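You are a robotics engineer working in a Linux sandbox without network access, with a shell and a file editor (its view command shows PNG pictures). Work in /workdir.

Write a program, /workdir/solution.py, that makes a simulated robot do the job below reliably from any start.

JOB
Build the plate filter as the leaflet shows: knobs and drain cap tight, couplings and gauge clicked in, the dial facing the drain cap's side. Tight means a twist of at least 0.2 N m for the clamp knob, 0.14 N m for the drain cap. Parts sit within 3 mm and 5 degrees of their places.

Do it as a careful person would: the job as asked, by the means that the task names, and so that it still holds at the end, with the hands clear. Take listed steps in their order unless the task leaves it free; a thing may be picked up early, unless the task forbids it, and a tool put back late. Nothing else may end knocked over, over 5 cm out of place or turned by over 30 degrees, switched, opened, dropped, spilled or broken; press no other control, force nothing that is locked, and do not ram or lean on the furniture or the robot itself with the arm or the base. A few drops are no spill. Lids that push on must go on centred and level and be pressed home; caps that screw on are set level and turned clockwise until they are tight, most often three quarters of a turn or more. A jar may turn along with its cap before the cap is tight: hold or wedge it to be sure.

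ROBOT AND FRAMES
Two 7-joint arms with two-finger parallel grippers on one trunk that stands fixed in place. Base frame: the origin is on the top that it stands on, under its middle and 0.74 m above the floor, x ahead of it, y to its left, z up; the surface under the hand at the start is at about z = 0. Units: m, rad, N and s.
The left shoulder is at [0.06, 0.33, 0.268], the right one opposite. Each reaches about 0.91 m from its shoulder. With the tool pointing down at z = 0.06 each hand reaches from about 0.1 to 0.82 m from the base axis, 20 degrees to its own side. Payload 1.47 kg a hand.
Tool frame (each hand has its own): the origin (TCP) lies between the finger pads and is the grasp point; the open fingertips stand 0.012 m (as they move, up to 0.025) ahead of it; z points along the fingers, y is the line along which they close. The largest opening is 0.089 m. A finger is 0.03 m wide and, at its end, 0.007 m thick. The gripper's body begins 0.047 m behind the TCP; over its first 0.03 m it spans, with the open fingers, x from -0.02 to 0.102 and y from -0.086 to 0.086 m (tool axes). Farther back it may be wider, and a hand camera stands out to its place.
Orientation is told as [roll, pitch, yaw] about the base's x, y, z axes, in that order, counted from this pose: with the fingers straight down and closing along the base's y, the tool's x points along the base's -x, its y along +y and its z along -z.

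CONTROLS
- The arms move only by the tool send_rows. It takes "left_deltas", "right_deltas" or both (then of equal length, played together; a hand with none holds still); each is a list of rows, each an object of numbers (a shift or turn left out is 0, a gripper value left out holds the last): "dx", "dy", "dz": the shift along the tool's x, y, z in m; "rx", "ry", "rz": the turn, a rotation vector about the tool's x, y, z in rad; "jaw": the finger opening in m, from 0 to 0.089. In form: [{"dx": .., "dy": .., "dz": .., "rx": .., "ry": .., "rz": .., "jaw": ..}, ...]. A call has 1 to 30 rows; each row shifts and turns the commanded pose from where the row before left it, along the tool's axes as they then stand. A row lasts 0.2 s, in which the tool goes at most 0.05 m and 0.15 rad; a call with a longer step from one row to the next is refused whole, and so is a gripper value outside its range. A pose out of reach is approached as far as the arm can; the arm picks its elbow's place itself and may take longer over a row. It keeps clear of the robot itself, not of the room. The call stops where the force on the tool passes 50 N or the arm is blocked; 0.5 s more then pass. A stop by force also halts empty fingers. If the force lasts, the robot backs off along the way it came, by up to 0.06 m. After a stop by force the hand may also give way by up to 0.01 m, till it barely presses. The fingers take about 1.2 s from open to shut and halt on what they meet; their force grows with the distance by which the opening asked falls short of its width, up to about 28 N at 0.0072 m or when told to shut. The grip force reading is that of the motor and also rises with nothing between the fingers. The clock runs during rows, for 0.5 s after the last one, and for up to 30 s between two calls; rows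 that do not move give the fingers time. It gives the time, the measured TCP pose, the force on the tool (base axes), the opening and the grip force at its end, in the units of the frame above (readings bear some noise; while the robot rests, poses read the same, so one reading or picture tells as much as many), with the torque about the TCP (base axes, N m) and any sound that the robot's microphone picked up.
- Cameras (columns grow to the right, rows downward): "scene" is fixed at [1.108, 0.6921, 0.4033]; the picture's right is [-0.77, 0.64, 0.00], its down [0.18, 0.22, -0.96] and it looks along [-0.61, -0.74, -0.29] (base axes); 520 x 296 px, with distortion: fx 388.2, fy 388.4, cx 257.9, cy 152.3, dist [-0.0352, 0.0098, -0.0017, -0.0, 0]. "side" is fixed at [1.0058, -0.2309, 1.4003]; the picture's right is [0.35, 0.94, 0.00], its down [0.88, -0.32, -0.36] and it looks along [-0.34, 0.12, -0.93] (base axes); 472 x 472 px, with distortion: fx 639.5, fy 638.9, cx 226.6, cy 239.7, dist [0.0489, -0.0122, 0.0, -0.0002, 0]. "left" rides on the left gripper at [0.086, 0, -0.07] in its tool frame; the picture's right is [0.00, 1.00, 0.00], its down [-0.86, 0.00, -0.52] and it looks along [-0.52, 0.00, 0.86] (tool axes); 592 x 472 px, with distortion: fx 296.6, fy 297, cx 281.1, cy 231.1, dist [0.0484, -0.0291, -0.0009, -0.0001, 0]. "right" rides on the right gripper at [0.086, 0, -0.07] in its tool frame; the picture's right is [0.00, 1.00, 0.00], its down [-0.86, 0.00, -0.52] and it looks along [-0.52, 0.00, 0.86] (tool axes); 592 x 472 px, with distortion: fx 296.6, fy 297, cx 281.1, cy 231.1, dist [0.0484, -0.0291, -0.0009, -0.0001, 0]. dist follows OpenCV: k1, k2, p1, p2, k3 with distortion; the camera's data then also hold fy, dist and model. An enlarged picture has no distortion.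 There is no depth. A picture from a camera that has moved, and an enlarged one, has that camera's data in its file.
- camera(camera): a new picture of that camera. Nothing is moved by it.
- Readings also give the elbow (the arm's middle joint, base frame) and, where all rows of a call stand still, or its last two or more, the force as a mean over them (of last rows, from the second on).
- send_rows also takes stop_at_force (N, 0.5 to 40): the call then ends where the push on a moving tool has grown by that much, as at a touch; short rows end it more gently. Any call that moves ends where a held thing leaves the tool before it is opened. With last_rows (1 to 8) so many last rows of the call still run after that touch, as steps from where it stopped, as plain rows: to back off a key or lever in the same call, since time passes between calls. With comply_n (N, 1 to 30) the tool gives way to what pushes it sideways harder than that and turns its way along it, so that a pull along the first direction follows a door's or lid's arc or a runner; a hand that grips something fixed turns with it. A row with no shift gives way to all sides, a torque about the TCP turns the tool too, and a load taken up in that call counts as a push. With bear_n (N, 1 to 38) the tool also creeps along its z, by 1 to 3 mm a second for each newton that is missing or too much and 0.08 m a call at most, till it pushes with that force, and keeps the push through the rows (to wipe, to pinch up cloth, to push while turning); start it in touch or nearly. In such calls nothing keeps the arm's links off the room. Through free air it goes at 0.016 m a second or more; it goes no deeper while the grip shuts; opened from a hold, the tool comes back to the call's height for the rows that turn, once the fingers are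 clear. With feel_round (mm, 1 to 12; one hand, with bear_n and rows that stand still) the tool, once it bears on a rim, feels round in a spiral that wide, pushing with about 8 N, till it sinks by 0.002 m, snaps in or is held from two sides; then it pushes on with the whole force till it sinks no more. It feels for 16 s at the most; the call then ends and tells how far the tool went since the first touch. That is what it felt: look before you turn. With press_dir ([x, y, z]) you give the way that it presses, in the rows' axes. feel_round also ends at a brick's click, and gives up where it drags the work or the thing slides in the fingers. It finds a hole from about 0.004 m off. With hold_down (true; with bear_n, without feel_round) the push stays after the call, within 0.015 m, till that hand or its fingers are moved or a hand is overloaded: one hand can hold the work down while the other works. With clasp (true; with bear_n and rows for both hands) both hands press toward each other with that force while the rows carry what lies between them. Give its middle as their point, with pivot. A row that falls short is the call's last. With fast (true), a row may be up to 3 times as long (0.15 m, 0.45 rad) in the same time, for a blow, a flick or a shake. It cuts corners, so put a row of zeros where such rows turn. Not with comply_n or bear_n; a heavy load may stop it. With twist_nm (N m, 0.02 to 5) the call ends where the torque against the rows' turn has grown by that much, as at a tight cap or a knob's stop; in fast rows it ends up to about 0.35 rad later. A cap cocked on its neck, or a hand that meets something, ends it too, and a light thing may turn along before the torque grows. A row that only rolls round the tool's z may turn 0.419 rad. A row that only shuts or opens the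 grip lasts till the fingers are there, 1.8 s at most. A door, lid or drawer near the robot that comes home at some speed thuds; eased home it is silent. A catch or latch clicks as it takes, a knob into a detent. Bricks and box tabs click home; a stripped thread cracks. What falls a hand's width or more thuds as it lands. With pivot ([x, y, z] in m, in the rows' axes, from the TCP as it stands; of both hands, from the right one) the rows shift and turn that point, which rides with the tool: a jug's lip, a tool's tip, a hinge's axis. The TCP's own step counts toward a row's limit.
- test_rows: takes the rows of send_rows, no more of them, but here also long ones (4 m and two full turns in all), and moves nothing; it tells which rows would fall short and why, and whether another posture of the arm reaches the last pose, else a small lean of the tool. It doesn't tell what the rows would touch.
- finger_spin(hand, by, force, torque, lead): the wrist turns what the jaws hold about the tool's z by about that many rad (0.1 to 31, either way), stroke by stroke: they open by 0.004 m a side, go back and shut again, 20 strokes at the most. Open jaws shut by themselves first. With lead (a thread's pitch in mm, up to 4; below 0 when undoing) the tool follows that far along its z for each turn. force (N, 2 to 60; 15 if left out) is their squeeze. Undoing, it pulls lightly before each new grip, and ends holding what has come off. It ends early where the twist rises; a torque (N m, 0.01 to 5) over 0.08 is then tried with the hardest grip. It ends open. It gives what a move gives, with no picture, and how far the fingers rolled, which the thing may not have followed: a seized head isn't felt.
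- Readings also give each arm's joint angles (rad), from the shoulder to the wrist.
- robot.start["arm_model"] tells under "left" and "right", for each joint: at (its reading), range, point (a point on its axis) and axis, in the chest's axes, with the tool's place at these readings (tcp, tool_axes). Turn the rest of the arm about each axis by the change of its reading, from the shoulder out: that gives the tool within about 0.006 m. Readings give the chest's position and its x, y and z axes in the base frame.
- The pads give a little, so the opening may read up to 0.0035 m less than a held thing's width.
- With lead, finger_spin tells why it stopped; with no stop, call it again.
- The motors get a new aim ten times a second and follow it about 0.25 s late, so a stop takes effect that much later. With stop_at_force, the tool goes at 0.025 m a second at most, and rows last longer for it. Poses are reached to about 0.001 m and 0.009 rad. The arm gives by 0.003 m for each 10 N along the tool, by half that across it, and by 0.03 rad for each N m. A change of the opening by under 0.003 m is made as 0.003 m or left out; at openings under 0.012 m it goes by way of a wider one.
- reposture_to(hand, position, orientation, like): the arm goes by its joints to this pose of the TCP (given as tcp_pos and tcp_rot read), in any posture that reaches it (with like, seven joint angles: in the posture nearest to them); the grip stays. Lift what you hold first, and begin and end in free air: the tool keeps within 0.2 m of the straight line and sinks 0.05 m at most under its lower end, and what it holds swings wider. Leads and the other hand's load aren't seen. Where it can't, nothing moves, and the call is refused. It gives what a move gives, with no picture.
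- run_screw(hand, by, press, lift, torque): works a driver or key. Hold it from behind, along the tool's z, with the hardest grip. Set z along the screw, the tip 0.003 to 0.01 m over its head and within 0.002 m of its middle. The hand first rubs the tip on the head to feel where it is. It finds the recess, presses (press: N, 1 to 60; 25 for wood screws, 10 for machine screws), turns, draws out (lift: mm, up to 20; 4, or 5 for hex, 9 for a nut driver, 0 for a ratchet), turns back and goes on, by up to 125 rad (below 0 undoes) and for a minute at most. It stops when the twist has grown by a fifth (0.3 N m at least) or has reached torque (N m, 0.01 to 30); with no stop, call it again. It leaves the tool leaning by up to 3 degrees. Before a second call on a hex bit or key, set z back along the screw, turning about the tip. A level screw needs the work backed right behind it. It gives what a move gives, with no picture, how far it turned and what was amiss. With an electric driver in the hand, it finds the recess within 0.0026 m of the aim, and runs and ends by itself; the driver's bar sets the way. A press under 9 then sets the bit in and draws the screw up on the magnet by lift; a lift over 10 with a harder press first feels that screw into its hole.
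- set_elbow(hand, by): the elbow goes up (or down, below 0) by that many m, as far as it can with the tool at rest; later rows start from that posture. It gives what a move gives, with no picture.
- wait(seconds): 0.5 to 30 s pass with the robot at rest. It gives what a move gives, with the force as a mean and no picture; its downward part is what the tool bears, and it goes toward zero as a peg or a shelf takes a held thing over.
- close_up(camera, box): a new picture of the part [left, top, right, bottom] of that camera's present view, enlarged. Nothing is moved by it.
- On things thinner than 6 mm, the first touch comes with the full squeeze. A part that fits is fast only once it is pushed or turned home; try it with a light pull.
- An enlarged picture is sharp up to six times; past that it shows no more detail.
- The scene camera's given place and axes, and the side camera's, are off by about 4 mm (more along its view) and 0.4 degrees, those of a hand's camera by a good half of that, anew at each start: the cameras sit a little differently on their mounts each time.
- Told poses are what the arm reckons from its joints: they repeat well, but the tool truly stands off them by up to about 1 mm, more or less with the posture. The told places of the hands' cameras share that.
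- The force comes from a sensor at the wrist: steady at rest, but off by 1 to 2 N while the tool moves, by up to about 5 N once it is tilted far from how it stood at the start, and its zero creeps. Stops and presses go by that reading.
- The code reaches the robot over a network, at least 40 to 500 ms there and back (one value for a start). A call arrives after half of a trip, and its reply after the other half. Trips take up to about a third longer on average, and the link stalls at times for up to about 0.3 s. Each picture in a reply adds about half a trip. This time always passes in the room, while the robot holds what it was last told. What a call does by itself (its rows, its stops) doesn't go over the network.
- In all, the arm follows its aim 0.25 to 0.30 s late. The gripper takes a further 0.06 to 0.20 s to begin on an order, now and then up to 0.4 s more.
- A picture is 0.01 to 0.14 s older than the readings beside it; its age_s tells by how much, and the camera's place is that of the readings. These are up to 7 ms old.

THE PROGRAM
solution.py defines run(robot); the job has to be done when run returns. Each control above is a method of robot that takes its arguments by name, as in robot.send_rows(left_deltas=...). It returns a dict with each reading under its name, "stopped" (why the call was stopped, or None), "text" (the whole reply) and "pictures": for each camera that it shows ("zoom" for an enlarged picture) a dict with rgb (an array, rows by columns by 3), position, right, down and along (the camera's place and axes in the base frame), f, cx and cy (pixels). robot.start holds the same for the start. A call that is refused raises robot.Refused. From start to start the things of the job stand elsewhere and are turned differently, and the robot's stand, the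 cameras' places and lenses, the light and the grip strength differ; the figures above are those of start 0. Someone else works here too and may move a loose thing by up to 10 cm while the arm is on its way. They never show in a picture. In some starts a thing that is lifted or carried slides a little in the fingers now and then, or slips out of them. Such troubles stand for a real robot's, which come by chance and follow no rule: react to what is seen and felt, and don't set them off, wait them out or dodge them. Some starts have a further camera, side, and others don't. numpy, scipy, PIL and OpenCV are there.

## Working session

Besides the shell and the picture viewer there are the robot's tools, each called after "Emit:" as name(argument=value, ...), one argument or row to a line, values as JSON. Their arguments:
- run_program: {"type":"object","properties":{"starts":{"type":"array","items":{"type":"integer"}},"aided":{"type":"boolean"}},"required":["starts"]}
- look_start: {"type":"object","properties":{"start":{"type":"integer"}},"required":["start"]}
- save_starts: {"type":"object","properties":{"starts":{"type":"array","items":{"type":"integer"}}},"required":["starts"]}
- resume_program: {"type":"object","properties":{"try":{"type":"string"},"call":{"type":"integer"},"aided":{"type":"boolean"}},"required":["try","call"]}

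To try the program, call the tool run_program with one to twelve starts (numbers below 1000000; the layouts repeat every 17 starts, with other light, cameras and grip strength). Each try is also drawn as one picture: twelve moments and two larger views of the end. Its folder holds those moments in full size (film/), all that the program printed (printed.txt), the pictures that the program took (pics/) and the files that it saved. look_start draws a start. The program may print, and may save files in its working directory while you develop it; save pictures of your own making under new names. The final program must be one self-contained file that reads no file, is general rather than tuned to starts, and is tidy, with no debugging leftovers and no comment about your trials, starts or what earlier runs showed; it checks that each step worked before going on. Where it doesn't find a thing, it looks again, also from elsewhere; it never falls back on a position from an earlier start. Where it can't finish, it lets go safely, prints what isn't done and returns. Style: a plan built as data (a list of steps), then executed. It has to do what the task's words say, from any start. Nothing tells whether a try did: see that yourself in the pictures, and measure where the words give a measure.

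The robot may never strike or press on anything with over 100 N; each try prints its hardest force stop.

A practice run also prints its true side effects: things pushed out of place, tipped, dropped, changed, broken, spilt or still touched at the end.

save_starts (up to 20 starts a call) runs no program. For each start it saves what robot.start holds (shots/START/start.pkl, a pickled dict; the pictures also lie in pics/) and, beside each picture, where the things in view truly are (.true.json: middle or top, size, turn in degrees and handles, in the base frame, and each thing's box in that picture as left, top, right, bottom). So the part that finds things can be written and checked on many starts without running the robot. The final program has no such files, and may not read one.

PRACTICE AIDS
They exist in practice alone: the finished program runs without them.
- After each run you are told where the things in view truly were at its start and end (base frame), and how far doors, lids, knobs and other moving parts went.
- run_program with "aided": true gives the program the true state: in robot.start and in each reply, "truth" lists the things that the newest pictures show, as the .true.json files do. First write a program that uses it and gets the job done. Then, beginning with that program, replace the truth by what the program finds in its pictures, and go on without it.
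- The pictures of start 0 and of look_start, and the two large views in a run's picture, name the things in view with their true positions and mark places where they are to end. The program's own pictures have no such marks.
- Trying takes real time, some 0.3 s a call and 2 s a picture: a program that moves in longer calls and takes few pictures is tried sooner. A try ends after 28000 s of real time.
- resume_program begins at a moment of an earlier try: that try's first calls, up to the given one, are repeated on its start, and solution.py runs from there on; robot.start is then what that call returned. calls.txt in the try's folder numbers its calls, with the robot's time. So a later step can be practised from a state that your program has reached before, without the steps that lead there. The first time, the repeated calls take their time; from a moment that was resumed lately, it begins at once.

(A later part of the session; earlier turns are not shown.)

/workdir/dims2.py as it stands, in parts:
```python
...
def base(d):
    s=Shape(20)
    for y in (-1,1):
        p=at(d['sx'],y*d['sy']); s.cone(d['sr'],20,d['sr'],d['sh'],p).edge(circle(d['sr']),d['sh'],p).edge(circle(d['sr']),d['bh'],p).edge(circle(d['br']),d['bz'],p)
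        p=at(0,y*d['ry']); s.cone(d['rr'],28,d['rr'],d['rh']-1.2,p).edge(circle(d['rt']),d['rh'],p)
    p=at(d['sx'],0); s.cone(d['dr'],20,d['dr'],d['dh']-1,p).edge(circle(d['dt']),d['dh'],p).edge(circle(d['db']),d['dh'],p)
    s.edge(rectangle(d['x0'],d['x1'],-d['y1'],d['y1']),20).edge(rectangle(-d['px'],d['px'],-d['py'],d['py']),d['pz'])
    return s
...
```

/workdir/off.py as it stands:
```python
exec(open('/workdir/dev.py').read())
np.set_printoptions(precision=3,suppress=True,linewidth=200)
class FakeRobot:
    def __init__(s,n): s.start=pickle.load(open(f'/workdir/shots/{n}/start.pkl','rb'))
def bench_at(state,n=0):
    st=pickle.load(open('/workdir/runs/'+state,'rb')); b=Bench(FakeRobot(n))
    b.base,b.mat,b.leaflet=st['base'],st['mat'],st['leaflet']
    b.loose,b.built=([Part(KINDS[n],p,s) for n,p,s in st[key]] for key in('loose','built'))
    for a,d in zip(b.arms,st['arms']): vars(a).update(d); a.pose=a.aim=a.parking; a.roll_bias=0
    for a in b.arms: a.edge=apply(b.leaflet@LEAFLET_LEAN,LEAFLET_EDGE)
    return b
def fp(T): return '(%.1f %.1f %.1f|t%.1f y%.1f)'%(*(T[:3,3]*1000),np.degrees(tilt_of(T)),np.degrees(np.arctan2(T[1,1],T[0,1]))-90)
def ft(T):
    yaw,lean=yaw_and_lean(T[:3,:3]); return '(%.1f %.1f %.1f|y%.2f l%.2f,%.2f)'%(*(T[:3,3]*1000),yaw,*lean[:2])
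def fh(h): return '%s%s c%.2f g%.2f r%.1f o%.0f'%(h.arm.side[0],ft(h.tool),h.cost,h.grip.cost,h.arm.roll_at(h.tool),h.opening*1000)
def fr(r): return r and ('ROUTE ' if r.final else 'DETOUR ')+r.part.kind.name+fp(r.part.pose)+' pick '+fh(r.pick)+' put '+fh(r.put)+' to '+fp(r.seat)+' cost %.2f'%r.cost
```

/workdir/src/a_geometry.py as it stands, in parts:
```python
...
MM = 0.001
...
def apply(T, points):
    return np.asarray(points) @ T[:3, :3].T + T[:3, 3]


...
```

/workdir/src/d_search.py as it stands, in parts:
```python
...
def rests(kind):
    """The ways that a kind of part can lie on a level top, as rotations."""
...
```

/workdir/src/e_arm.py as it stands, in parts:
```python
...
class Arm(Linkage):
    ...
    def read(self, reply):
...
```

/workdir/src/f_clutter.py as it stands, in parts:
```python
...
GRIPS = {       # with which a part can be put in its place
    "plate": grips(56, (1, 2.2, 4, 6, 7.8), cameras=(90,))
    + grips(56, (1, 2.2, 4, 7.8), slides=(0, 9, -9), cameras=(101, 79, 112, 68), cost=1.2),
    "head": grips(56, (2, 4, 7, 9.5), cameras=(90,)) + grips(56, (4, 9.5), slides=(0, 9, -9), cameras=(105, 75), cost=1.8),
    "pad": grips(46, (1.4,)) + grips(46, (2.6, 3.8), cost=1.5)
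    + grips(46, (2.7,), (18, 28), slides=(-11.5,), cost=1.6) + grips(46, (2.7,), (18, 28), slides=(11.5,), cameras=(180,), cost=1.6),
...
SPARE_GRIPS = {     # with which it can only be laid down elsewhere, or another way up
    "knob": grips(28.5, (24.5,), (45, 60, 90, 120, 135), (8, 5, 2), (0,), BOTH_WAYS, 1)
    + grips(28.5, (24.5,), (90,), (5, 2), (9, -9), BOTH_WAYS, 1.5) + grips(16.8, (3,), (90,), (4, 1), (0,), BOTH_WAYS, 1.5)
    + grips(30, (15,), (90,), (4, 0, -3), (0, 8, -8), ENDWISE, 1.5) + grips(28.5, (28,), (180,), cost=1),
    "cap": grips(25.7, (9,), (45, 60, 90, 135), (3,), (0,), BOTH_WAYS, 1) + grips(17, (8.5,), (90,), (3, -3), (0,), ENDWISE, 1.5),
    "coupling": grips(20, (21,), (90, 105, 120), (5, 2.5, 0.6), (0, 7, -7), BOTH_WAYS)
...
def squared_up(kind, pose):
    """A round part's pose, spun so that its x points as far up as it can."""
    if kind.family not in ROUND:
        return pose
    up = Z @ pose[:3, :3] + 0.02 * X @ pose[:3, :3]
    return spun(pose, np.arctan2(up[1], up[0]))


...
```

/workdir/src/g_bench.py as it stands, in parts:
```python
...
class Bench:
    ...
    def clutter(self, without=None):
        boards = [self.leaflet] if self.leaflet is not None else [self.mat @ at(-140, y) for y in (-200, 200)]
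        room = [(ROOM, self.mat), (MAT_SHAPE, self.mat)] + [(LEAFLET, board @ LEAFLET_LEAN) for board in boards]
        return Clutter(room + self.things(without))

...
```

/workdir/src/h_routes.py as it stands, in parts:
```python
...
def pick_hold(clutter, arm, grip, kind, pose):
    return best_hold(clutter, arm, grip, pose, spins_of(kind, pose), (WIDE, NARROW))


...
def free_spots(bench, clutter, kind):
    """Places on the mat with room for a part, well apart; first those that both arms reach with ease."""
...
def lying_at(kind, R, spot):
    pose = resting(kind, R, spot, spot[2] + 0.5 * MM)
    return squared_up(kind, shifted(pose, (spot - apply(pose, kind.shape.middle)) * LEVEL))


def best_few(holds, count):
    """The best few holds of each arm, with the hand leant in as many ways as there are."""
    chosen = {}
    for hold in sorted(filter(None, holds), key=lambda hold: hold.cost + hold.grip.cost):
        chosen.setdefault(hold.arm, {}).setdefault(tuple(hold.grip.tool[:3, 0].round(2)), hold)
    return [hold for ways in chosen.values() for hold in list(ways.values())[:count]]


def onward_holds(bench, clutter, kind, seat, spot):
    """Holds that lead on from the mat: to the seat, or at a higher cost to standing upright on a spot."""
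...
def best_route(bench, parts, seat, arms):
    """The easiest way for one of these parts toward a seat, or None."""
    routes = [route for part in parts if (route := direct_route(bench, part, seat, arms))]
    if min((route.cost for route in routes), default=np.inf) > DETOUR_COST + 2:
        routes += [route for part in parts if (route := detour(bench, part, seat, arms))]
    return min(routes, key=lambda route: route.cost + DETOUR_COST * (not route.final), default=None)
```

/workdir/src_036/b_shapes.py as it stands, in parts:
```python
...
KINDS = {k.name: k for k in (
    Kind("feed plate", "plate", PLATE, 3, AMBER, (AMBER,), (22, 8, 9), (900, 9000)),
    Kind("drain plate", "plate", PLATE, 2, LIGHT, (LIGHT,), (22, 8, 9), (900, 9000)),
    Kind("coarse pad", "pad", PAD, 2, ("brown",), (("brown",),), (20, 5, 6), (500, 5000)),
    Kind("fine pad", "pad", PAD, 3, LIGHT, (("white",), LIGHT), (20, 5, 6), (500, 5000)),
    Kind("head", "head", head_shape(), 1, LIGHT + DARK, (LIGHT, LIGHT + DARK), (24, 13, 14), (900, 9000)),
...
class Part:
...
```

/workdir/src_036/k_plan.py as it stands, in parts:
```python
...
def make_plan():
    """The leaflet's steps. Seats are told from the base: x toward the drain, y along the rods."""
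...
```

```bash
cd /workdir && cat > e1.py <<'EOF'
exec(open('/workdir/off.py').read())
b=bench_at('037_start26/step15.pkl',26); kind=KINDS['drain cap']
b.loose=[p for p in b.loose if p.kind is not kind]
seat=b.base@[s for s in make_plan() if s.part==kind.name][0].seat
for xy in((130,-130),(100,110)):
  for k,R in enumerate(rests(kind)[1::2]):
    pose=lying_at(kind,R,apply(b.base,np.array([*xy,0])*MM)); part=Part(kind,pose,.7); b.loose.append(part)
    cl=b.clutter(part)
    usable=GRIPS['cap']+SPARE_GRIPS['cap']
    hs=[pick_hold(cl,a,g,kind,squared_up(kind,pose)) for a in b.arms for g in usable]
    print(xy,k,fp(pose),[i%len(usable) for i,h in enumerate(hs) if h],fr(best_route(b,[part],seat,b.arms)))
    b.loose.remove(part)
spots=free_spots(b,cl,kind)[:14]
print([fh(h) for h in onward_holds(b,cl,kind,seat,spots[0])])
print([fh(h) for h in best_few(hs,5)])
EOF
python e1.py
```

```text
(130, -130) 0 (620.8 -210.6 21.7|t90.0 y-180.0) [14, 15, 16, 17, 10, 11, 13, 14, 15, 16, 17] None
(130, -130) 1 (622.8 -216.0 21.7|t90.0 y-140.0) [10, 11, 13, 14, 15, 16, 17] None
(130, -130) 2 (627.8 -218.9 21.6|t90.0 y-100.0) [6, 14, 15, 16, 17, 8, 9, 10, 11, 13, 14, 15, 16, 17] None
(130, -130) 3 (633.6 -217.9 21.7|t90.0 y-60.0) [8, 10, 11, 14, 15, 16, 17] None
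(130, -130) 4 (637.3 -213.5 21.6|t90.0 y-20.0) [10, 11, 14, 15, 16, 17] None
(100, 110) 0 (592.0 29.6 21.7|t90.0 y-180.0) [10, 11, 14, 15, 16, 17, 10, 11, 14, 15, 16, 17] None
(100, 110) 1 (594.0 24.1 21.7|t90.0 y-140.0) [11, 14, 15, 16, 17, 11, 14, 15, 16, 17] None
(100, 110) 2 (599.0 21.2 21.6|t90.0 y-100.0) [6, 8, 9, 10, 11, 14, 15, 16, 17, 10, 11, 14, 15, 16, 17] None
(100, 110) 3 (604.8 22.2 21.7|t90.0 y-60.0) [6, 8, 9, 10, 11, 14, 15, 16, 17, 6, 8, 9, 10, 11, 14, 16] None
(100, 110) 4 (608.5 26.7 21.6|t90.0 y-20.0) [10, 14, 15, 16, 17, 14, 15, 16, 17] None
['r(566.0 -80.2 61.2|y-0.00 l-0.00,-0.00) c0.55 g0.00 r0.6 o33', 'r(571.6 -83.5 63.3|y-0.53 l0.13,0.23) c0.36 g0.60 r0.9 o33', 'l(566.0 -80.2 61.2|y-0.00 l-0.00,-0.00) c0.63 g0.00 r-0.7 o33', 'l(570.6 -75.7 63.3|y0.78 l-0.18,0.19) c0.49 g0.60 r-1.3 o33']
['l(602.0 35.3 43.1|y-0.35 l-0.25,0.09) c0.26 g1.30 r0.0 o41', 'l(600.6 29.7 43.9|y1.22 l-0.01,0.00) c0.16 g1.50 r-1.8 o32', 'l(600.6 29.7 43.9|y-1.92 l-0.01,0.00) c0.16 g1.70 r1.3 o32', 'r(598.1 22.9 49.0|y1.22 l0.24,-0.09) c0.49 g1.85 r-0.7 o32', 'r(598.1 22.9 49.0|y-1.92 l0.24,-0.09) c0.87 g2.05 r2.4 o32']
```

```bash
cd /workdir && for d in runs/03[4567]_start*; do grep -H -B3 "TROUBLE Slipped" $d/dbg.txt | cut -c6-190 | sed 's/dbg.txt//' ; done; echo; cat runs/03[67]_start*/printed.txt | grep -v DONE | sed 's/.*: //' | sort | uniq -c | sort -rn
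```

```text
034_start10/- 237   368  460 ROUTE feed plate (534.3 -415.9 15.3|t0.0 y0.3) pick r(534.3 -415.9 38.3|y1.576 l-0.000,-0.000) c0.08 r-1.8 o71 put r(500.1 -79.3 88.8|y1.569 l-0.000,
034_start10/- 239   374  464 send9 {'stop_at_force': 4.5} r(535.1 -416.5 38.7|y1.576 l-0.003,-0.001) r-1.88 q3 -0.3 e0.52 F[ 0.3  0.  -0.7] T0.02 w70.8 
034_start10/- 240   376  467 send1  r(535.1 -416.5 39.0|y1.576 l-0.003,-0.003) r-1.88 q3 -0.3 e0.52 F[ 0.4 -0.1 -0.6] T0.02 w56.0 
034_start10/: 243   380  473 TROUBLE Slipped('the feed plate slipped out of the fingers')

034_start10/- 332   510  619 ROUTE drain plate (634.4 -415.8 15.7|t0.0 y0.3) pick r(634.4 -415.8 38.7|y1.575 l-0.000,-0.000) c0.10 r-1.8 o71 put r(500.1 -80.2 102.8|y1.570 l-0.00
034_start10/- 336   518  624 send9 {'stop_at_force': 4.5} r(634.7 -415.3 38.7|y1.575 l-0.002,0.003) r-1.79 q3 -0.1 e0.48 F[-0.4 -0.3 -1. ] T0.03 w70.8 
034_start10/- 337   520  628 send1  r(634.8 -415.3 39.1|y1.575 l-0.002,0.002) r-1.79 q3 -0.1 e0.48 F[-0.5 -0.4 -0.9] T0.02 w56.0 
034_start10/: 338   522  632 TROUBLE Slipped('the drain plate slipped out of the fingers')

034_start10/- 397   610  725 send9 {'stop_at_force': 4.5} l(644.4 150.6 40.5|y-1.313 l-0.001,-0.004) r1.23 q3 -0.4 e0.45 F[-0.2 -0.5  0.2] T-0.01 w60.9 
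034_start10/- 398   612  728 send1  l(644.4 150.5 40.8|y-1.313 l-0.001,-0.004) r1.23 q3 -0.4 e0.45 F[-0.4 -0.5  0.6] T-0.01 w45.5 
034_start10/- 404   624  742 REPOSTURE trouble_with q3 -0.14 
034_start10/: 405   626  744 TROUBLE Slipped('the fine pad slipped out of the fingers')

034_start10/- 425   655  773 ROUTE feed plate (434.5 -415.6 15.4|t0.0 y0.2) pick r(434.5 -415.6 38.5|y1.574 l-0.000,-0.000) c1.42 r-1.7 o63 put r(499.7 -80.5 116.8|y1.570 l-0.000
034_start10/- 428   662  778 send9 {'stop_at_force': 4.5} r(434.0 -415.7 37.9|y1.578 l0.002,-0.002) r-1.81 q3 -0.0 e0.55 F[-0.2 -0.2 -0.9] T0.01 w62.9 
034_start10/- 429   664  782 send1  r(434.0 -415.7 38.1|y1.578 l0.002,-0.002) r-1.81 q3 -0.0 e0.55 F[-0.4 -0.2 -0.7] T0.01 w56.0 
034_start10/: 432   668  789 TROUBLE Slipped('the feed plate slipped out of the fingers')
034_start13/- 928  1368 1924 DETOUR gauge (382.8 263.3 17.8|t90.4 y-0.5) pick l(436.9 262.8 37.7|y-0.497 l0.003,0.008) c0.66 r0.1 o55 put l(411.1 2.3 36.6|y0.559 l-0.000,-0.000) 
034_start13/- 931  1375 1928 send9 {'stop_at_force': 4.5} l(436.6 263.7 36.9|y-0.494 l0.004,0.003) r0.41 q3 -0.5 e0.55 F[-0.1  0.2  0.3] T0.0 w55.3 ['hardest press of base, trunk
034_start13/- 932  1377 1932 send1  l(436.5 263.6 37.0|y-0.496 l0.004,0.003) r0.41 q3 -0.5 e0.55 F[-0.1  0.3  0.5] T0.0 w39.5 ['hardest press of base, trunk or arm so far: 54 N',
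034_start13/: 933  1378 1934 TROUBLE Slipped('the gauge slipped out of the fingers')
034_start3/- 339   481  627 ROUTE fine pad (646.3 249.8 15.5|t0.0 y2.2) pick l(646.3 249.8 40.5|y0.000 l-0.000,-0.000) c0.10 r-0.1 o61 put l(498.7 19.9 115.3|y-1.307 l-0.000,-0.0
034_start3/- 342   488  632 send9 {'stop_at_force': 4.5} l(646.0 249.4 39.6|y-0.000 l-0.002,0.003) r0.02 q3 -0.3 e0.47 F[ 0.2 -0.2  0.4] T0.01 w60.8 
034_start3/- 343   490  636 send1  l(646.4 249.2 40.3|y-0.000 l-0.002,0.001) r0.02 q3 -0.3 e0.47 F[-1.   0.9  2.9] T0.0 w45.9 
034_start3/: 346   494  641 TROUBLE Slipped('the fine pad slipped out of the fingers')
034_start5/- 250   311  452 ROUTE fine pad (565.0 149.5 16.9|t0.0 y-2.4) pick l(565.0 149.5 41.9|y-1.309 l-0.000,-0.000) c0.09 r0.9 o61 put l(500.0 -79.8 101.3|y-1.831 l-0.000,-0
034_start5/- 255   318  456 send9 {'stop_at_force': 4.5} l(564.6 150.0 42.4|y-1.309 l-0.004,0.008) r0.91 q3 0.1 e0.50 F[ 0.3 -0.2  0.3] T-0.02 w60.5 
034_start5/- 256   319  458 send1  l(564.2 149.6 42.3|y-1.309 l0.006,0.006) r0.90 q3 0.1 e0.50 F[ 0.  -0.1  0.1] T-0.02 w45.6 
034_start5/: 259   322  461 TROUBLE Slipped('the fine pad slipped out of the fingers')
034_start6/- 268   328  476 ROUTE fine pad (564.9 152.4 16.1|t0.0 y1.4) pick l(564.9 152.4 41.1|y0.262 l0.000,0.000) c0.09 r-0.4 o61 put l(500.3 -79.3 101.3|y-1.836 l-0.000,-0.00
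034_start6/- 271   333  479 send9 {'stop_at_force': 4.5} l(565.2 152.3 40.9|y0.261 l0.003,-0.001) r-0.36 q3 -0.5 e0.50 F[-0.4  0.1  0. ] T0.0 w60.5 
034_start6/- 272   334  481 send1  l(565.3 152.3 41.1|y0.261 l0.003,-0.001) r-0.36 q3 -0.5 e0.50 F[-0.2  0.2  0.3] T0.0 w45.3 
034_start6/: 275   339  487 TROUBLE Slipped('the fine pad slipped out of the fingers')
036_start13/- 199   252  412 ROUTE coarse pad (643.4 229.2 16.0|t0.0 y1.2) pick l(643.4 229.2 41.0|y-1.309 l-0.000,-0.000) c0.30 r1.3 o61 put l(498.7 -80.5 87.3|y-1.574 l-0.000,-
036_start13/- 203   258  419 send9 {'stop_at_force': 4.5} l(642.6 229.3 40.2|y-1.309 l0.001,0.002) r1.28 q3 -0.3 g22 F[ 0.   0.  -0.1] T0.0 w60.8 
036_start13/- 204   260  421 send1  l(642.7 229.2 40.6|y-1.311 l0.001,0.002) r1.28 q3 -0.3 g22 F[-0.1 -0.1  0.5] T0.0 w45.6 
036_start13/: 207   263  427 TROUBLE Slipped('the coarse pad slipped out of the fingers')

036_start13/- 367   460  705 ROUTE fine pad (643.3 149.8 16.0|t0.0 y1.6) pick l(643.3 149.8 41.0|y-1.309 l-0.000,-0.000) c0.35 r1.1 o61 put l(498.9 -80.4 115.3|y-1.573 l-0.000,-0
036_start13/- 371   467  710 send9 {'stop_at_force': 4.5} l(642.7 149.8 41.0|y-1.309 l0.004,0.001) r1.17 q3 -0.3 g25 F[-0.1 -0.2  0.3] T0.01 w60.4 
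036_start13/- 372   468  712 send1  l(642.7 149.8 41.2|y-1.309 l0.004,0.001) r1.17 q3 -0.3 g25 F[-0.1 -0.3  0.1] T0.01 w45.6 
036_start13/: 375   471  717 TROUBLE Slipped('the fine pad slipped out of the fingers')
036_start5/- 864  1226 1862 ROUTE blue coupling (527.8 108.5 18.4|t90.9 y-161.7) pick l(498.2 98.6 39.1|y-2.824 l0.175,-0.511) c0.17 r1.4 o35 put l(569.6 2.9 67.1|y-1.746 l-1.031
036_start5/- 867  1232 1865 send9 {'stop_at_force': 4.5} l(497.3 98.3 39.7|y-2.825 l0.177,-0.506) r1.24 q3 -0.4 g165 F[-0.6  0.4  1. ] T-0.07 w34.7 
036_start5/- 868  1234 1868 send1  l(497.4 98.3 39.8|y-2.825 l0.177,-0.506) r1.24 q3 -0.4 g165 F[-0.5  0.5  1.2] T-0.07 w20.0 
036_start5/: 871  1236 1871 TROUBLE Slipped('the blue coupling slipped out of the fingers')
037_start33/- 614   693  813 ROUTE head (394.6 -179.8 9.4|t8.5 y-183.6) pick l(391.1 -180.0 33.2|y-1.636 l0.008,-0.148) c0.11 r0.4 o71 put l(500.5 20.0 131.8|y-1.569 l-0.000,-0.0
037_start33/- 619   701  819 send9 {'stop_at_force': 4.5} l(391.0 -180.5 33.8|y-1.637 l0.007,-0.146) r0.39 q3 0.1 g99 F[0.3 0.5 1.6] T-0.02 w70.7 
037_start33/- 620   703  823 send1  l(390.6 -180.0 34.0|y-1.635 l0.008,-0.149) r0.39 q3 0.1 g100 F[-0.3  1.4  2.6] T-0.01 w55.9 
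037_start33/: 623   706  827 TROUBLE Slipped('the head slipped out of the fingers')

      6 there is no clear way to take the coarse pad to its place
      5 there is no clear way to take the red coupling to its place
      4 something is in the fingers' way
      3 the fingers missed the blue coupling
      2 the fingers missed the fine pad
      2 the fingers missed the coarse pad
      2 the drain plate would not go down into place
      1 the red coupling did not stay in its seat
      1 the head slipped out of the fingers
      1 the gauge would not go down into place
      1 the fingers missed the gauge
      1 the fine pad slipped out of the fingers
      1 the coarse pad slipped out of the fingers
      1 the coarse pad did not stay in its seat
      1 the blue coupling slipped out of the fingers
```

```bash
cd /workdir && for s in 29 33 19 20; do echo "#### $s"; grep -B7 -A12 "TROUBLE" runs/037_start$s/dbg.txt | grep -v "polished\|check_\|settled" | cut -c1-200 | awk '/TROUBLE/{n++} {print}' | grep -E "TROUBLE|send|ROUTE|DETOUR|stock|sight|--" | cut -c1-175; done | head -120
```

```text
#### 29
1176  1835 2484 ROUTE gauge (377.3 376.1 18.5|t89.5 y43.5) pick l(417.2 413.8 41.4|y0.761 l-0.242,0.264) c0.84 r-0.5 o55 put l(477.4 120.1 182.6|y0.000 l0.000,-1.204) c0.67 r-
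1184  1844 2493 ROUTE gauge (377.4 375.8 17.8|t89.8 y43.4) pick l(417.4 413.6 40.3|y0.758 l-0.249,0.265) c0.89 r-0.3 o55 put l(477.4 120.1 182.6|y0.000 l0.000,-1.204) c0.67 r-
1186  1849 2498 send9 {'stop_at_force': 4.5} l(417.8 414.0 39.8|y0.755 l-0.252,0.261) r-0.06 q3 -0.8 g22 F[-0.7  0.1 -1.5] T-0.02 w54.5 
1187  1851 2499 TROUBLE Trouble('the fingers missed the gauge')
1189  1854 2501 ROUTE gauge (377.4 375.8 17.8|t89.8 y43.4) pick l(417.4 413.6 40.3|y0.758 l-0.249,0.265) c1.89 r-0.1 o55 put l(477.4 120.1 182.6|y0.000 l0.000,-1.204) c0.67 r-
1212  1878 2524 stock cpu0.9 MISSING [] gauge 0.72 (452.1 330.2 17.7|t90.1 y64.6)
1212  1878 2524 ROUTE gauge (452.1 330.2 17.7|t90.1 y64.6) pick l(474.8 377.8 40.0|y1.128 l-0.236,0.115) c0.52 r-0.9 o55 put l(477.4 120.1 180.2|y0.000 l0.000,-1.309) c1.02 r-
1227  1896 2540 ROUTE gauge (452.4 329.7 17.5|t90.3 y64.6) pick l(475.2 377.3 39.5|y1.129 l-0.237,0.123) c0.55 r-0.6 o55 put l(477.4 120.1 180.2|y0.000 l0.000,-1.309) c1.02 r-
#### 33
 297   334  402 ROUTE coarse pad (645.0 330.7 16.0|t4.6 y-1.9) pick l(644.7 328.7 40.9|y-0.109 l0.079,-0.011) c0.10 r-0.1 o61 put l(500.2 20.3 87.3|y-1.048 l-0.000,-0.000) c0.
 301   342  407 send9 {'stop_at_force': 4.5} l(644.9 328.9 40.9|y-0.107 l0.076,-0.010) r0.04 q3 -0.1 g82 F[0.  0.4 1. ] T0.0 w60.8 
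 302   343  409 send1  l(644.8 328.5 40.0|y-0.109 l0.082,-0.008) r0.04 q3 -0.1 g82 F[0.  0.3 0.6] T-0.01 w42.6 ['stopped in row 1 (left hand): the held thing left the tool']
 302   343  409 TROUBLE Trouble('the fingers missed the coarse pad')
 304   345  412 ROUTE coarse pad (645.0 330.7 16.0|t4.6 y-1.9) pick l(644.7 328.7 40.9|y1.200 l0.079,-0.011) c0.10 r-1.3 o61 put l(500.2 20.3 87.3|y-1.048 l-0.000,-0.000) c0.3
 312   352  418 ROUTE coarse pad (647.2 334.3 16.0|t2.9 y-1.5) pick l(646.7 333.2 41.0|y-0.472 l0.046,-0.022) c0.10 r0.5 o61 put l(500.2 20.3 87.3|y-1.048 l-0.000,-0.000) c0.3
 318   360  425 send9 {'stop_at_force': 4.5} l(646.5 333.6 40.0|y-0.472 l0.055,-0.020) r0.41 q3 0.0 g78 F[0.  0.5 0.9] T0.0 w61.2 
 319   362  427 send1  l(646.5 333.3 40.0|y-0.474 l0.051,-0.018) r0.41 q3 0.0 g78 F[0.2 0.6 0.9] T-0.01 w45.2 
--
 457   518  616 ROUTE fine pad (646.7 250.5 16.3|t2.6 y2.4) pick l(645.5 250.6 41.3|y-1.349 l-0.003,-0.045) c0.10 r1.1 o61 put l(500.3 20.1 115.3|y-1.572 l-0.000,-0.000) c0.35
 470   533  631 ROUTE fine pad (645.6 250.6 16.0|t5.1 y3.2) pick l(646.4 248.5 40.9|y0.425 l0.082,0.034) c0.11 r-0.6 o61 put l(500.3 20.1 115.3|y-1.572 l-0.000,-0.000) c0.35 r
 477   542  639 send9 {'stop_at_force': 4.5} l(646.1 249.2 41.5|y0.428 l0.086,0.027) r-0.40 q3 -0.5 g89 F[0.  0.1 1.6] T-0.01 w60.8 
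 478   544  643 TROUBLE Trouble('the fingers missed the fine pad')
 480   546  647 ROUTE fine pad (646.6 170.4 16.2|t1.4 y2.4) pick l(646.2 170.8 41.2|y-1.721 l-0.016,-0.017) c0.11 r1.7 o61 put l(500.3 20.1 115.3|y-1.572 l-0.000,-0.000) c0.35
 488   554  657 ROUTE fine pad (645.7 170.7 16.0|t2.5 y1.5) pick l(644.6 170.6 41.0|y-1.245 l0.004,-0.043) c0.10 r1.0 o61 put l(500.3 20.1 115.3|y-1.572 l-0.000,-0.000) c0.35 
 494   561  663 send9 {'stop_at_force': 4.5} l(644.2 170.6 40.0|y-1.250 l0.010,-0.044) r1.06 q3 -0.2 g91 F[0.2 0.1 1.7] T-0.01 w61.2 
 495   563  666 send1  l(644.6 170.2 40.3|y-1.250 l0.010,-0.044) r1.06 q3 -0.2 g91 F[0.4 0.2 1.1] T-0.01 w46.0 
--
 552   620  743 ROUTE fine pad (645.6 250.6 16.0|t5.1 y3.2) pick l(646.4 248.5 40.9|y1.734 l0.082,0.034) c0.11 r-2.0 o61 put l(500.2 20.3 129.3|y-1.572 l-0.000,-0.000) c0.35 r
 563   633  753 ROUTE fine pad (645.9 252.9 16.0|t0.0 y-2.7) pick l(645.9 252.9 41.0|y-1.309 l0.000,0.000) c0.10 r1.4 o61 put l(500.2 20.3 129.3|y-1.572 l-0.000,-0.000) c0.35 
 568   644  760 send9 {'stop_at_force': 4.5} l(645.6 252.8 41.0|y-1.308 l-0.000,-0.000) r1.18 q3 -0.0 g83 F[0.1 0.7 1.8] T-0.01 w60.8 
 569   645  762 TROUBLE Trouble('the fingers missed the fine pad')
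 571   648  766 ROUTE fine pad (645.9 252.9 16.0|t0.0 y-2.7) pick l(645.9 252.9 41.0|y0.000 l0.000,0.000) c0.10 r-0.1 o61 put l(500.2 20.3 129.3|y-1.572 l-0.000,-0.000) c0.35 
 578   655  772 ROUTE fine pad (642.9 252.5 16.0|t0.0 y-5.4) pick l(642.9 252.5 41.0|y0.000 l-0.000,-0.000) c0.10 r-0.0 o61 put l(500.2 20.3 129.3|y-1.572 l-0.000,-0.000) c0.3
 584   664  778 send9 {'stop_at_force': 4.5} l(642.6 252.8 41.1|y-0.001 l-0.002,0.000) r0.01 q3 -0.3 g90 F[0.1 0.3 1.6] T-0.01 w61.2 
 585   665  781 send1  l(642.4 252.8 41.0|y-0.001 l-0.002,0.000) r0.01 q3 -0.3 g90 F[-0.1  0.3  1.9] T-0.01 w46.0 
 601   681  801 send8 {'stop_at_force': 3.5} l(501.2 21.5 127.2|y-1.569 l-0.011,-0.000) r0.95 q3 0.1 g109 F[0.6 0.5 1.6] T0.0 w46.0 ['stopped in row 8 (left hand): FORCE']
 606   686  806 sight fine pad 0.92 (500.4 19.7 101.9|t0.1 y-89.9) d [-0.6 -0.3  0. ] nv 1
--
 606   686  806 ROUTE head (393.8 -180.3 11.1|t8.4 y-183.9) pick l(390.3 -180.4 34.9|y-1.640 l0.002,-0.147) c0.11 r0.4 o71 put l(500.5 20.0 131.8|y-1.569 l-0.000,-0.000) c0.10
 614   693  813 ROUTE head (394.6 -179.8 9.4|t8.5 y-183.6) pick l(391.1 -180.0 33.2|y-1.636 l0.008,-0.148) c0.11 r0.4 o71 put l(500.5 20.0 131.8|y-1.569 l-0.000,-0.000) c0.10 
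 619   701  819 send9 {'stop_at_force': 4.5} l(391.0 -180.5 33.8|y-1.637 l0.007,-0.146) r0.39 q3 0.1 g99 F[0.3 0.5 1.6] T-0.02 w70.7 
 620   703  823 send1  l(390.6 -180.0 34.0|y-1.635 l0.008,-0.149) r0.39 q3 0.1 g100 F[-0.3  1.4  2.6] T-0.01 w55.9 
 623   706  827 TROUBLE Slipped('the head slipped out of the fingers')
 633   716  835 sight head 0.15 (499.4 20.0 108.3|t0.7 y1.4) d [-1.   0.1  0.6] nv 2
 651   734  853 stock cpu1.9 MISSING ['gauge'] drain cap 0.67 (554.0 372.4 10.6|t8.9 y11.0); knob 0.63 (461.3 145.1 8.3|t0.6 y13.2); knob 0.57 (374.3 123.1 8.7|t0.3 y9.3); red
 651   734  853 ROUTE head (404.3 -181.5 13.7|t10.4 y-1.7) pick l(400.0 -181.6 37.4|y-1.600 l0.004,-0.181) c0.11 r0.4 o71 put l(500.5 20.0 131.8|y-1.569 l-0.000,-0.000) c0.10 
 662   750  865 ROUTE head (404.2 -181.0 11.0|t9.9 y-1.5) pick l(400.1 -181.1 34.7|y-1.598 l0.006,-0.173) c0.11 r0.3 o71 put l(500.5 20.0 131.8|y-1.569 l-0.000,-0.000) c0.10 r
 667   756  870 send9 {'stop_at_force': 4.5} l(400.3 -180.7 34.1|y-1.593 l0.008,-0.173) r0.27 q3 0.2 g96 F[0.6 0.7 1.4] T-0.03 w70.3 
 668   758  874 send1  l(400.7 -181.0 35.4|y-1.593 l0.008,-0.175) r0.27 q3 0.2 g96 F[1.  1.4 3.7] T-0.04 w55.9 
--
1136  1499 2053 DETOUR blue coupling (385.2 0.3 18.3|t87.4 y-25.3) pick r(403.4 -8.2 39.6|y2.696 l-0.027,-0.037) c0.08 r-1.7 o35 put r(408.5 -0.6 38.7|y1.047 l0.009,0.015) c0.
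1146  1518 2074 DETOUR blue coupling (383.9 -0.2 18.1|t90.6 y-25.5) pick r(403.2 -9.1 38.2|y2.697 l-0.003,0.014) c0.08 r-1.9 o35 put r(408.5 -0.6 38.7|y1.047 l0.009,0.015) c0.
1150  1529 2085 send9 {'stop_at_force': 4.5} r(403.2 -9.2 38.0|y2.697 l-0.008,0.016) r-2.01 q3 -0.1 g56 F[-0.1 -0.5  0.1] T-0.01 w34.6 
1151  1530 2085 TROUBLE Trouble('the fingers missed the blue coupling')
1153  1532 2095 DETOUR blue coupling (383.9 -0.2 18.1|t90.6 y-25.5) pick l(399.6 -16.7 41.2|y-0.446 l0.312,-0.137) c0.13 r-0.7 o35 put l(408.4 -0.7 43.1|y-2.356 l0.010,0.010) 
1185  1578 2137 stock cpu1.3 MISSING ['gauge'] blue coupling 0.50 (419.2 75.4 18.2|t89.9 y-88.7)
1185  1578 2146 DETOUR blue coupling (419.2 75.4 18.2|t89.9 y-88.7) pick r(411.6 54.3 41.6|y1.593 l0.005,-0.329) c0.14 r-0.2 o35 put r(402.5 5.3 41.8|y0.785 l-0.237,-0.237) c0
1195  1599 2172 DETOUR blue coupling (419.3 75.4 18.3|t90.3 y-88.6) pick r(411.8 54.1 41.5|y1.594 l0.014,-0.329) c0.16 r-0.2 o35 put r(402.5 5.3 41.8|y0.785 l-0.237,-0.237) c0
1199  1610 2181 send9 {'stop_at_force': 4.5} r(411.8 54.3 40.7|y1.598 l0.014,-0.332) r-0.07 q3 0.2 g54 F[-0.1 -0.6  0.3] T0.03 w35.0 
1200  1612 2184 send1  r(412.0 54.0 41.1|y1.598 l0.014,-0.332) r-0.07 q3 0.2 g54 F[ 0.1 -1.   0.1] T0.05 w19.8 
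#### 19
 178   229  305 send1  l(515.6 169.0 41.0|y-1.311 l-0.001,0.003) r1.20 q3 -0.5 g45 F[0.  0.5 0.2] T0.01 w45.6 
 191   243  325 send8 {'stop_at_force': 3.5} l(450.9 18.4 74.0|y-1.571 l-0.017,-0.000) r1.05 q3 -0.4 g51 F[0.6 0.1 0.6] T0.02 w45.6 ['stopped in row 8 (left hand): FORCE']
 196   249  331 sight coarse pad 0.86 (450.9 17.9 49.4|t0.1 y-17.6) d [ 0.1 -0.8 -0.5] nv 1
 204   258  338 sight coarse pad 0.78 (450.6 18.6 48.1|t0.5 y-15.5) d [-0.2 -0.1 -1.7] nv 2
 204   258  338 TROUBLE Trouble('the coarse pad did not stay in its seat')
 206   260  340 ROUTE coarse pad (450.6 18.6 48.1|t0.8 y-2.0) pick l(450.3 18.4 73.1|y-1.576 l0.008,-0.012) c0.34 r0.9 o61 put l(450.8 19.3 73.3|y-1.570 l-0.000,-0.000) c0.51 
 214   269  348 ROUTE coarse pad (450.8 18.7 48.2|t0.0 y0.5) pick l(450.8 18.7 73.2|y-1.571 l0.000,0.000) c0.28 r0.9 o61 put l(450.8 19.3 73.3|y-1.570 l-0.000,-0.000) c0.51 r0
 216   274  351 send9 {'stop_at_force': 4.5} l(450.9 18.7 72.7|y-1.571 l0.005,0.000) r1.03 q3 -0.4 g51 F[0.4 0.3 0. ] T0.01 w60.4 
 217   276  354 send1  l(451.8 18.7 77.0|y-1.571 l0.002,0.002) r1.03 q3 -0.4 g51 F[0.7 1.2 3.6] T0.0 w38.1 ['stops so far: 1, the hardest at 50 N', 'stopped in row 1 (left han
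 217   276  354 TROUBLE Trouble('the fingers missed the coarse pad')
 220   279  359 ROUTE coarse pad (450.8 18.7 48.2|t0.0 y0.5) pick r(450.8 18.7 73.2|y1.571 l0.000,0.000) c0.29 r-0.7 o61 put r(450.8 19.3 73.3|y1.571 l-0.000,-0.000) c0.52 r-0
 234   300  375 ROUTE coarse pad (449.3 19.6 45.8|t0.0 y2.4) pick r(449.3 19.6 70.9|y1.571 l-0.000,-0.000) c0.50 r-0.9 o61 put r(450.8 19.3 73.3|y1.571 l-0.000,-0.000) c0.52 r
 239   309  382 send9 {'stop_at_force': 4.5} r(448.9 19.7 69.9|y1.571 l-0.002,0.002) r-0.97 q3 -0.3 g56 F[ 0.   0.  -0.3] T-0.01 w60.9 ['stops so far: 1, the hardest at 50 N']
 240   310  385 send1  r(449.5 20.6 72.4|y1.571 l-0.000,-0.002) r-0.96 q3 -0.3 g56 F[ 0.4 -0.2  3.1] T-0.01 w45.2 ['stops so far: 1, the hardest at 50 N']
 255   326  407 send8 {'stop_at_force': 3.5} r(450.2 20.4 72.5|y1.562 l-0.000,-0.000) r-0.95 q3 -0.3 g55 F[0.  0.2 0.4] T0.0 w45.2 ['stops so far: 1, the hardest at 50 N', 'st
--
1054  1570 2223 ROUTE blue coupling (407.3 239.3 19.0|t90.0 y-265.4) pick l(405.0 272.6 38.7|y1.656 l-0.523,-0.024) c0.16 r-1.1 o35 put l(513.6 101.0 69.7|y-1.395 l-1.031,-0.1
1067  1587 2238 ROUTE blue coupling (411.7 240.0 19.8|t90.5 y-264.4) pick l(408.9 273.4 39.3|y1.674 l-0.531,-0.034) c0.16 r-0.9 o35 put l(513.6 101.0 69.7|y-1.395 l-1.031,-0.1
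1071  1595 2244 send9 {'stop_at_force': 4.5} l(408.9 273.1 38.6|y1.676 l-0.530,-0.033) r-0.77 q3 -0.4 g22 F[-0.4  0.2 -0.1] T0.04 w34.8 ['stops so far: 1, the hardest at 50 N'
1072  1596 2245 TROUBLE Trouble('the fingers missed the blue coupling')
1074  1599 2249 ROUTE blue coupling (411.7 240.0 19.8|t90.5 y-264.4) pick l(408.9 273.4 39.3|y1.674 l-0.531,-0.034) c1.16 r-0.8 o35 put l(513.6 101.0 69.7|y-1.395 l-1.031,-0.1
1101  1628 2275 stock cpu1.1 MISSING [] gauge 0.74 (309.3 414.8 17.0|t90.2 y-18.5); blue coupling 0.55 (402.0 310.8 18.7|t89.4 y-194.3)
1101  1628 2281 DETOUR blue coupling (402.0 310.8 18.7|t89.4 y-194.3) pick r(379.9 307.8 42.2|y-0.249 l0.336,-0.074) c0.82 r1.3 o35 put r(353.2 5.1 41.8|y0.785 l-0.237,-0.237)
1116  1663 2311 DETOUR blue coupling (401.6 310.4 19.0|t91.0 y-194.8) pick r(378.8 307.8 41.9|y-0.257 l0.328,-0.105) c0.84 r1.3 o35 put r(353.2 5.1 41.8|y0.785 l-0.237,-0.237)
#### 20
1067  1507 2133 ROUTE gauge (319.7 310.0 9.6|t90.4 y-66.9) pick l(342.8 256.8 31.3|y-1.172 l0.449,0.208) c0.90 r0.3 o47 put l(478.1 20.8 185.3|y-0.005 l-0.005,-1.082) c0.42 r-
1076  1518 2145 ROUTE gauge (319.4 309.6 9.4|t90.0 y-66.6) pick l(342.4 256.5 31.5|y-1.161 l0.449,0.191) c0.86 r0.3 o47 put l(478.1 20.8 185.3|y-0.005 l-0.005,-1.082) c0.42 r-
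1080  1527 2152 send9 {'stop_at_force': 4.5} l(342.7 256.4 35.7|y-1.153 l0.451,0.189) r0.40 q3 -0.2 g122 F[0.1 0.3 0.8] T0.01 w46.8 ['stops so far: 1, the hardest at 50 N', 's
1081  1528 2155 send2 {'stop_at_force': 4.5} l(342.9 256.6 35.8|y-1.157 l0.450,0.191) r0.40 q3 -0.2 g121 F[0.2 0.2 0.5] T0.02 w46.8 ['stops so far: 1, the hardest at 50 N', 's
1081  1528 2155 TROUBLE Astray("something is in the fingers' way")
1103  1546 2175 stock cpu0.0 MISSING [] gauge 0.77 (319.4 309.6 9.4|t90.0 y-66.6)
1103  1546 2175 ROUTE gauge (319.4 309.6 9.4|t90.0 y-66.6) pick r(343.9 253.1 30.9|y1.981 l0.641,0.275) c0.98 r-1.7 o47 put r(478.8 20.8 189.1|y3.137 l-0.004,-0.873) c0.31 r-1
1116  1563 2192 ROUTE gauge (320.2 309.8 9.0|t89.9 y-66.6) pick r(344.5 253.3 30.5|y1.983 l0.642,0.271) c1.15 r-1.5 o47 put r(478.8 20.8 189.1|y3.137 l-0.004,-0.873) c0.31 r-1
1121  1576 2202 send9 {'stop_at_force': 4.5} r(344.9 253.0 35.3|y1.985 l0.642,0.267) r-1.90 q3 0.2 g32 F[ 0.  -1.3  1.6] T-0.07 w46.8 ['stops so far: 1, the hardest at 50 N', 
1122  1577 2206 send2 {'stop_at_force': 4.5} r(345.1 253.1 35.2|y1.983 l0.648,0.266) r-1.90 q3 0.3 g32 F[-0.3 -1.5  1.7] T-0.08 w46.8 ['stops so far: 1, the hardest at 50 N', 
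1122  1577 2206 TROUBLE Astray("something is in the fingers' way")
1147  1605 2231 stock cpu0.0 MISSING [] gauge 0.76 (320.2 309.8 9.0|t89.9 y-66.6)
1147  1605 2231 ROUTE gauge (320.2 309.8 9.0|t89.9 y-66.6) pick r(343.0 256.8 31.2|y-1.159 l0.450,0.187) c1.07 r1.8 o47 put r(478.1 20.8 185.3|y-0.005 l-0.005,-1.082) c0.43 r2
1158  1620 2247 ROUTE gauge (319.9 309.7 9.1|t90.0 y-66.5) pick r(342.9 256.7 31.2|y-1.161 l0.448,0.195) c1.00 r1.7 o47 put r(478.1 20.8 185.3|y-0.005 l-0.005,-1.082) c0.43 r2
1160  1626 2252 send9 {'stop_at_force': 4.5} r(343.1 257.0 36.1|y-1.159 l0.448,0.196) r1.75 q3 0.3 g32 F[-0.6 -1.8  2.3] T-0.05 w46.8 ['stops so far: 1, the hardest at 50 N', 
1161  1628 2254 send2 {'stop_at_force': 4.5} r(344.6 258.3 35.1|y-1.159 l0.454,0.189) r1.74 q3 0.3 g31 F[-0.2 -1.8  6.7] T-0.08 w47.1 ['stops so far: 1, the hardest at 50 N']
1163  1630 2260 send1  r(345.9 258.0 36.4|y-1.161 l0.458,0.185) r1.74 q3 0.3 g32 F[ 0.3 -2.1  8. ] T-0.06 w40.0 ['stops so far: 1, the hardest at 50 N']
```

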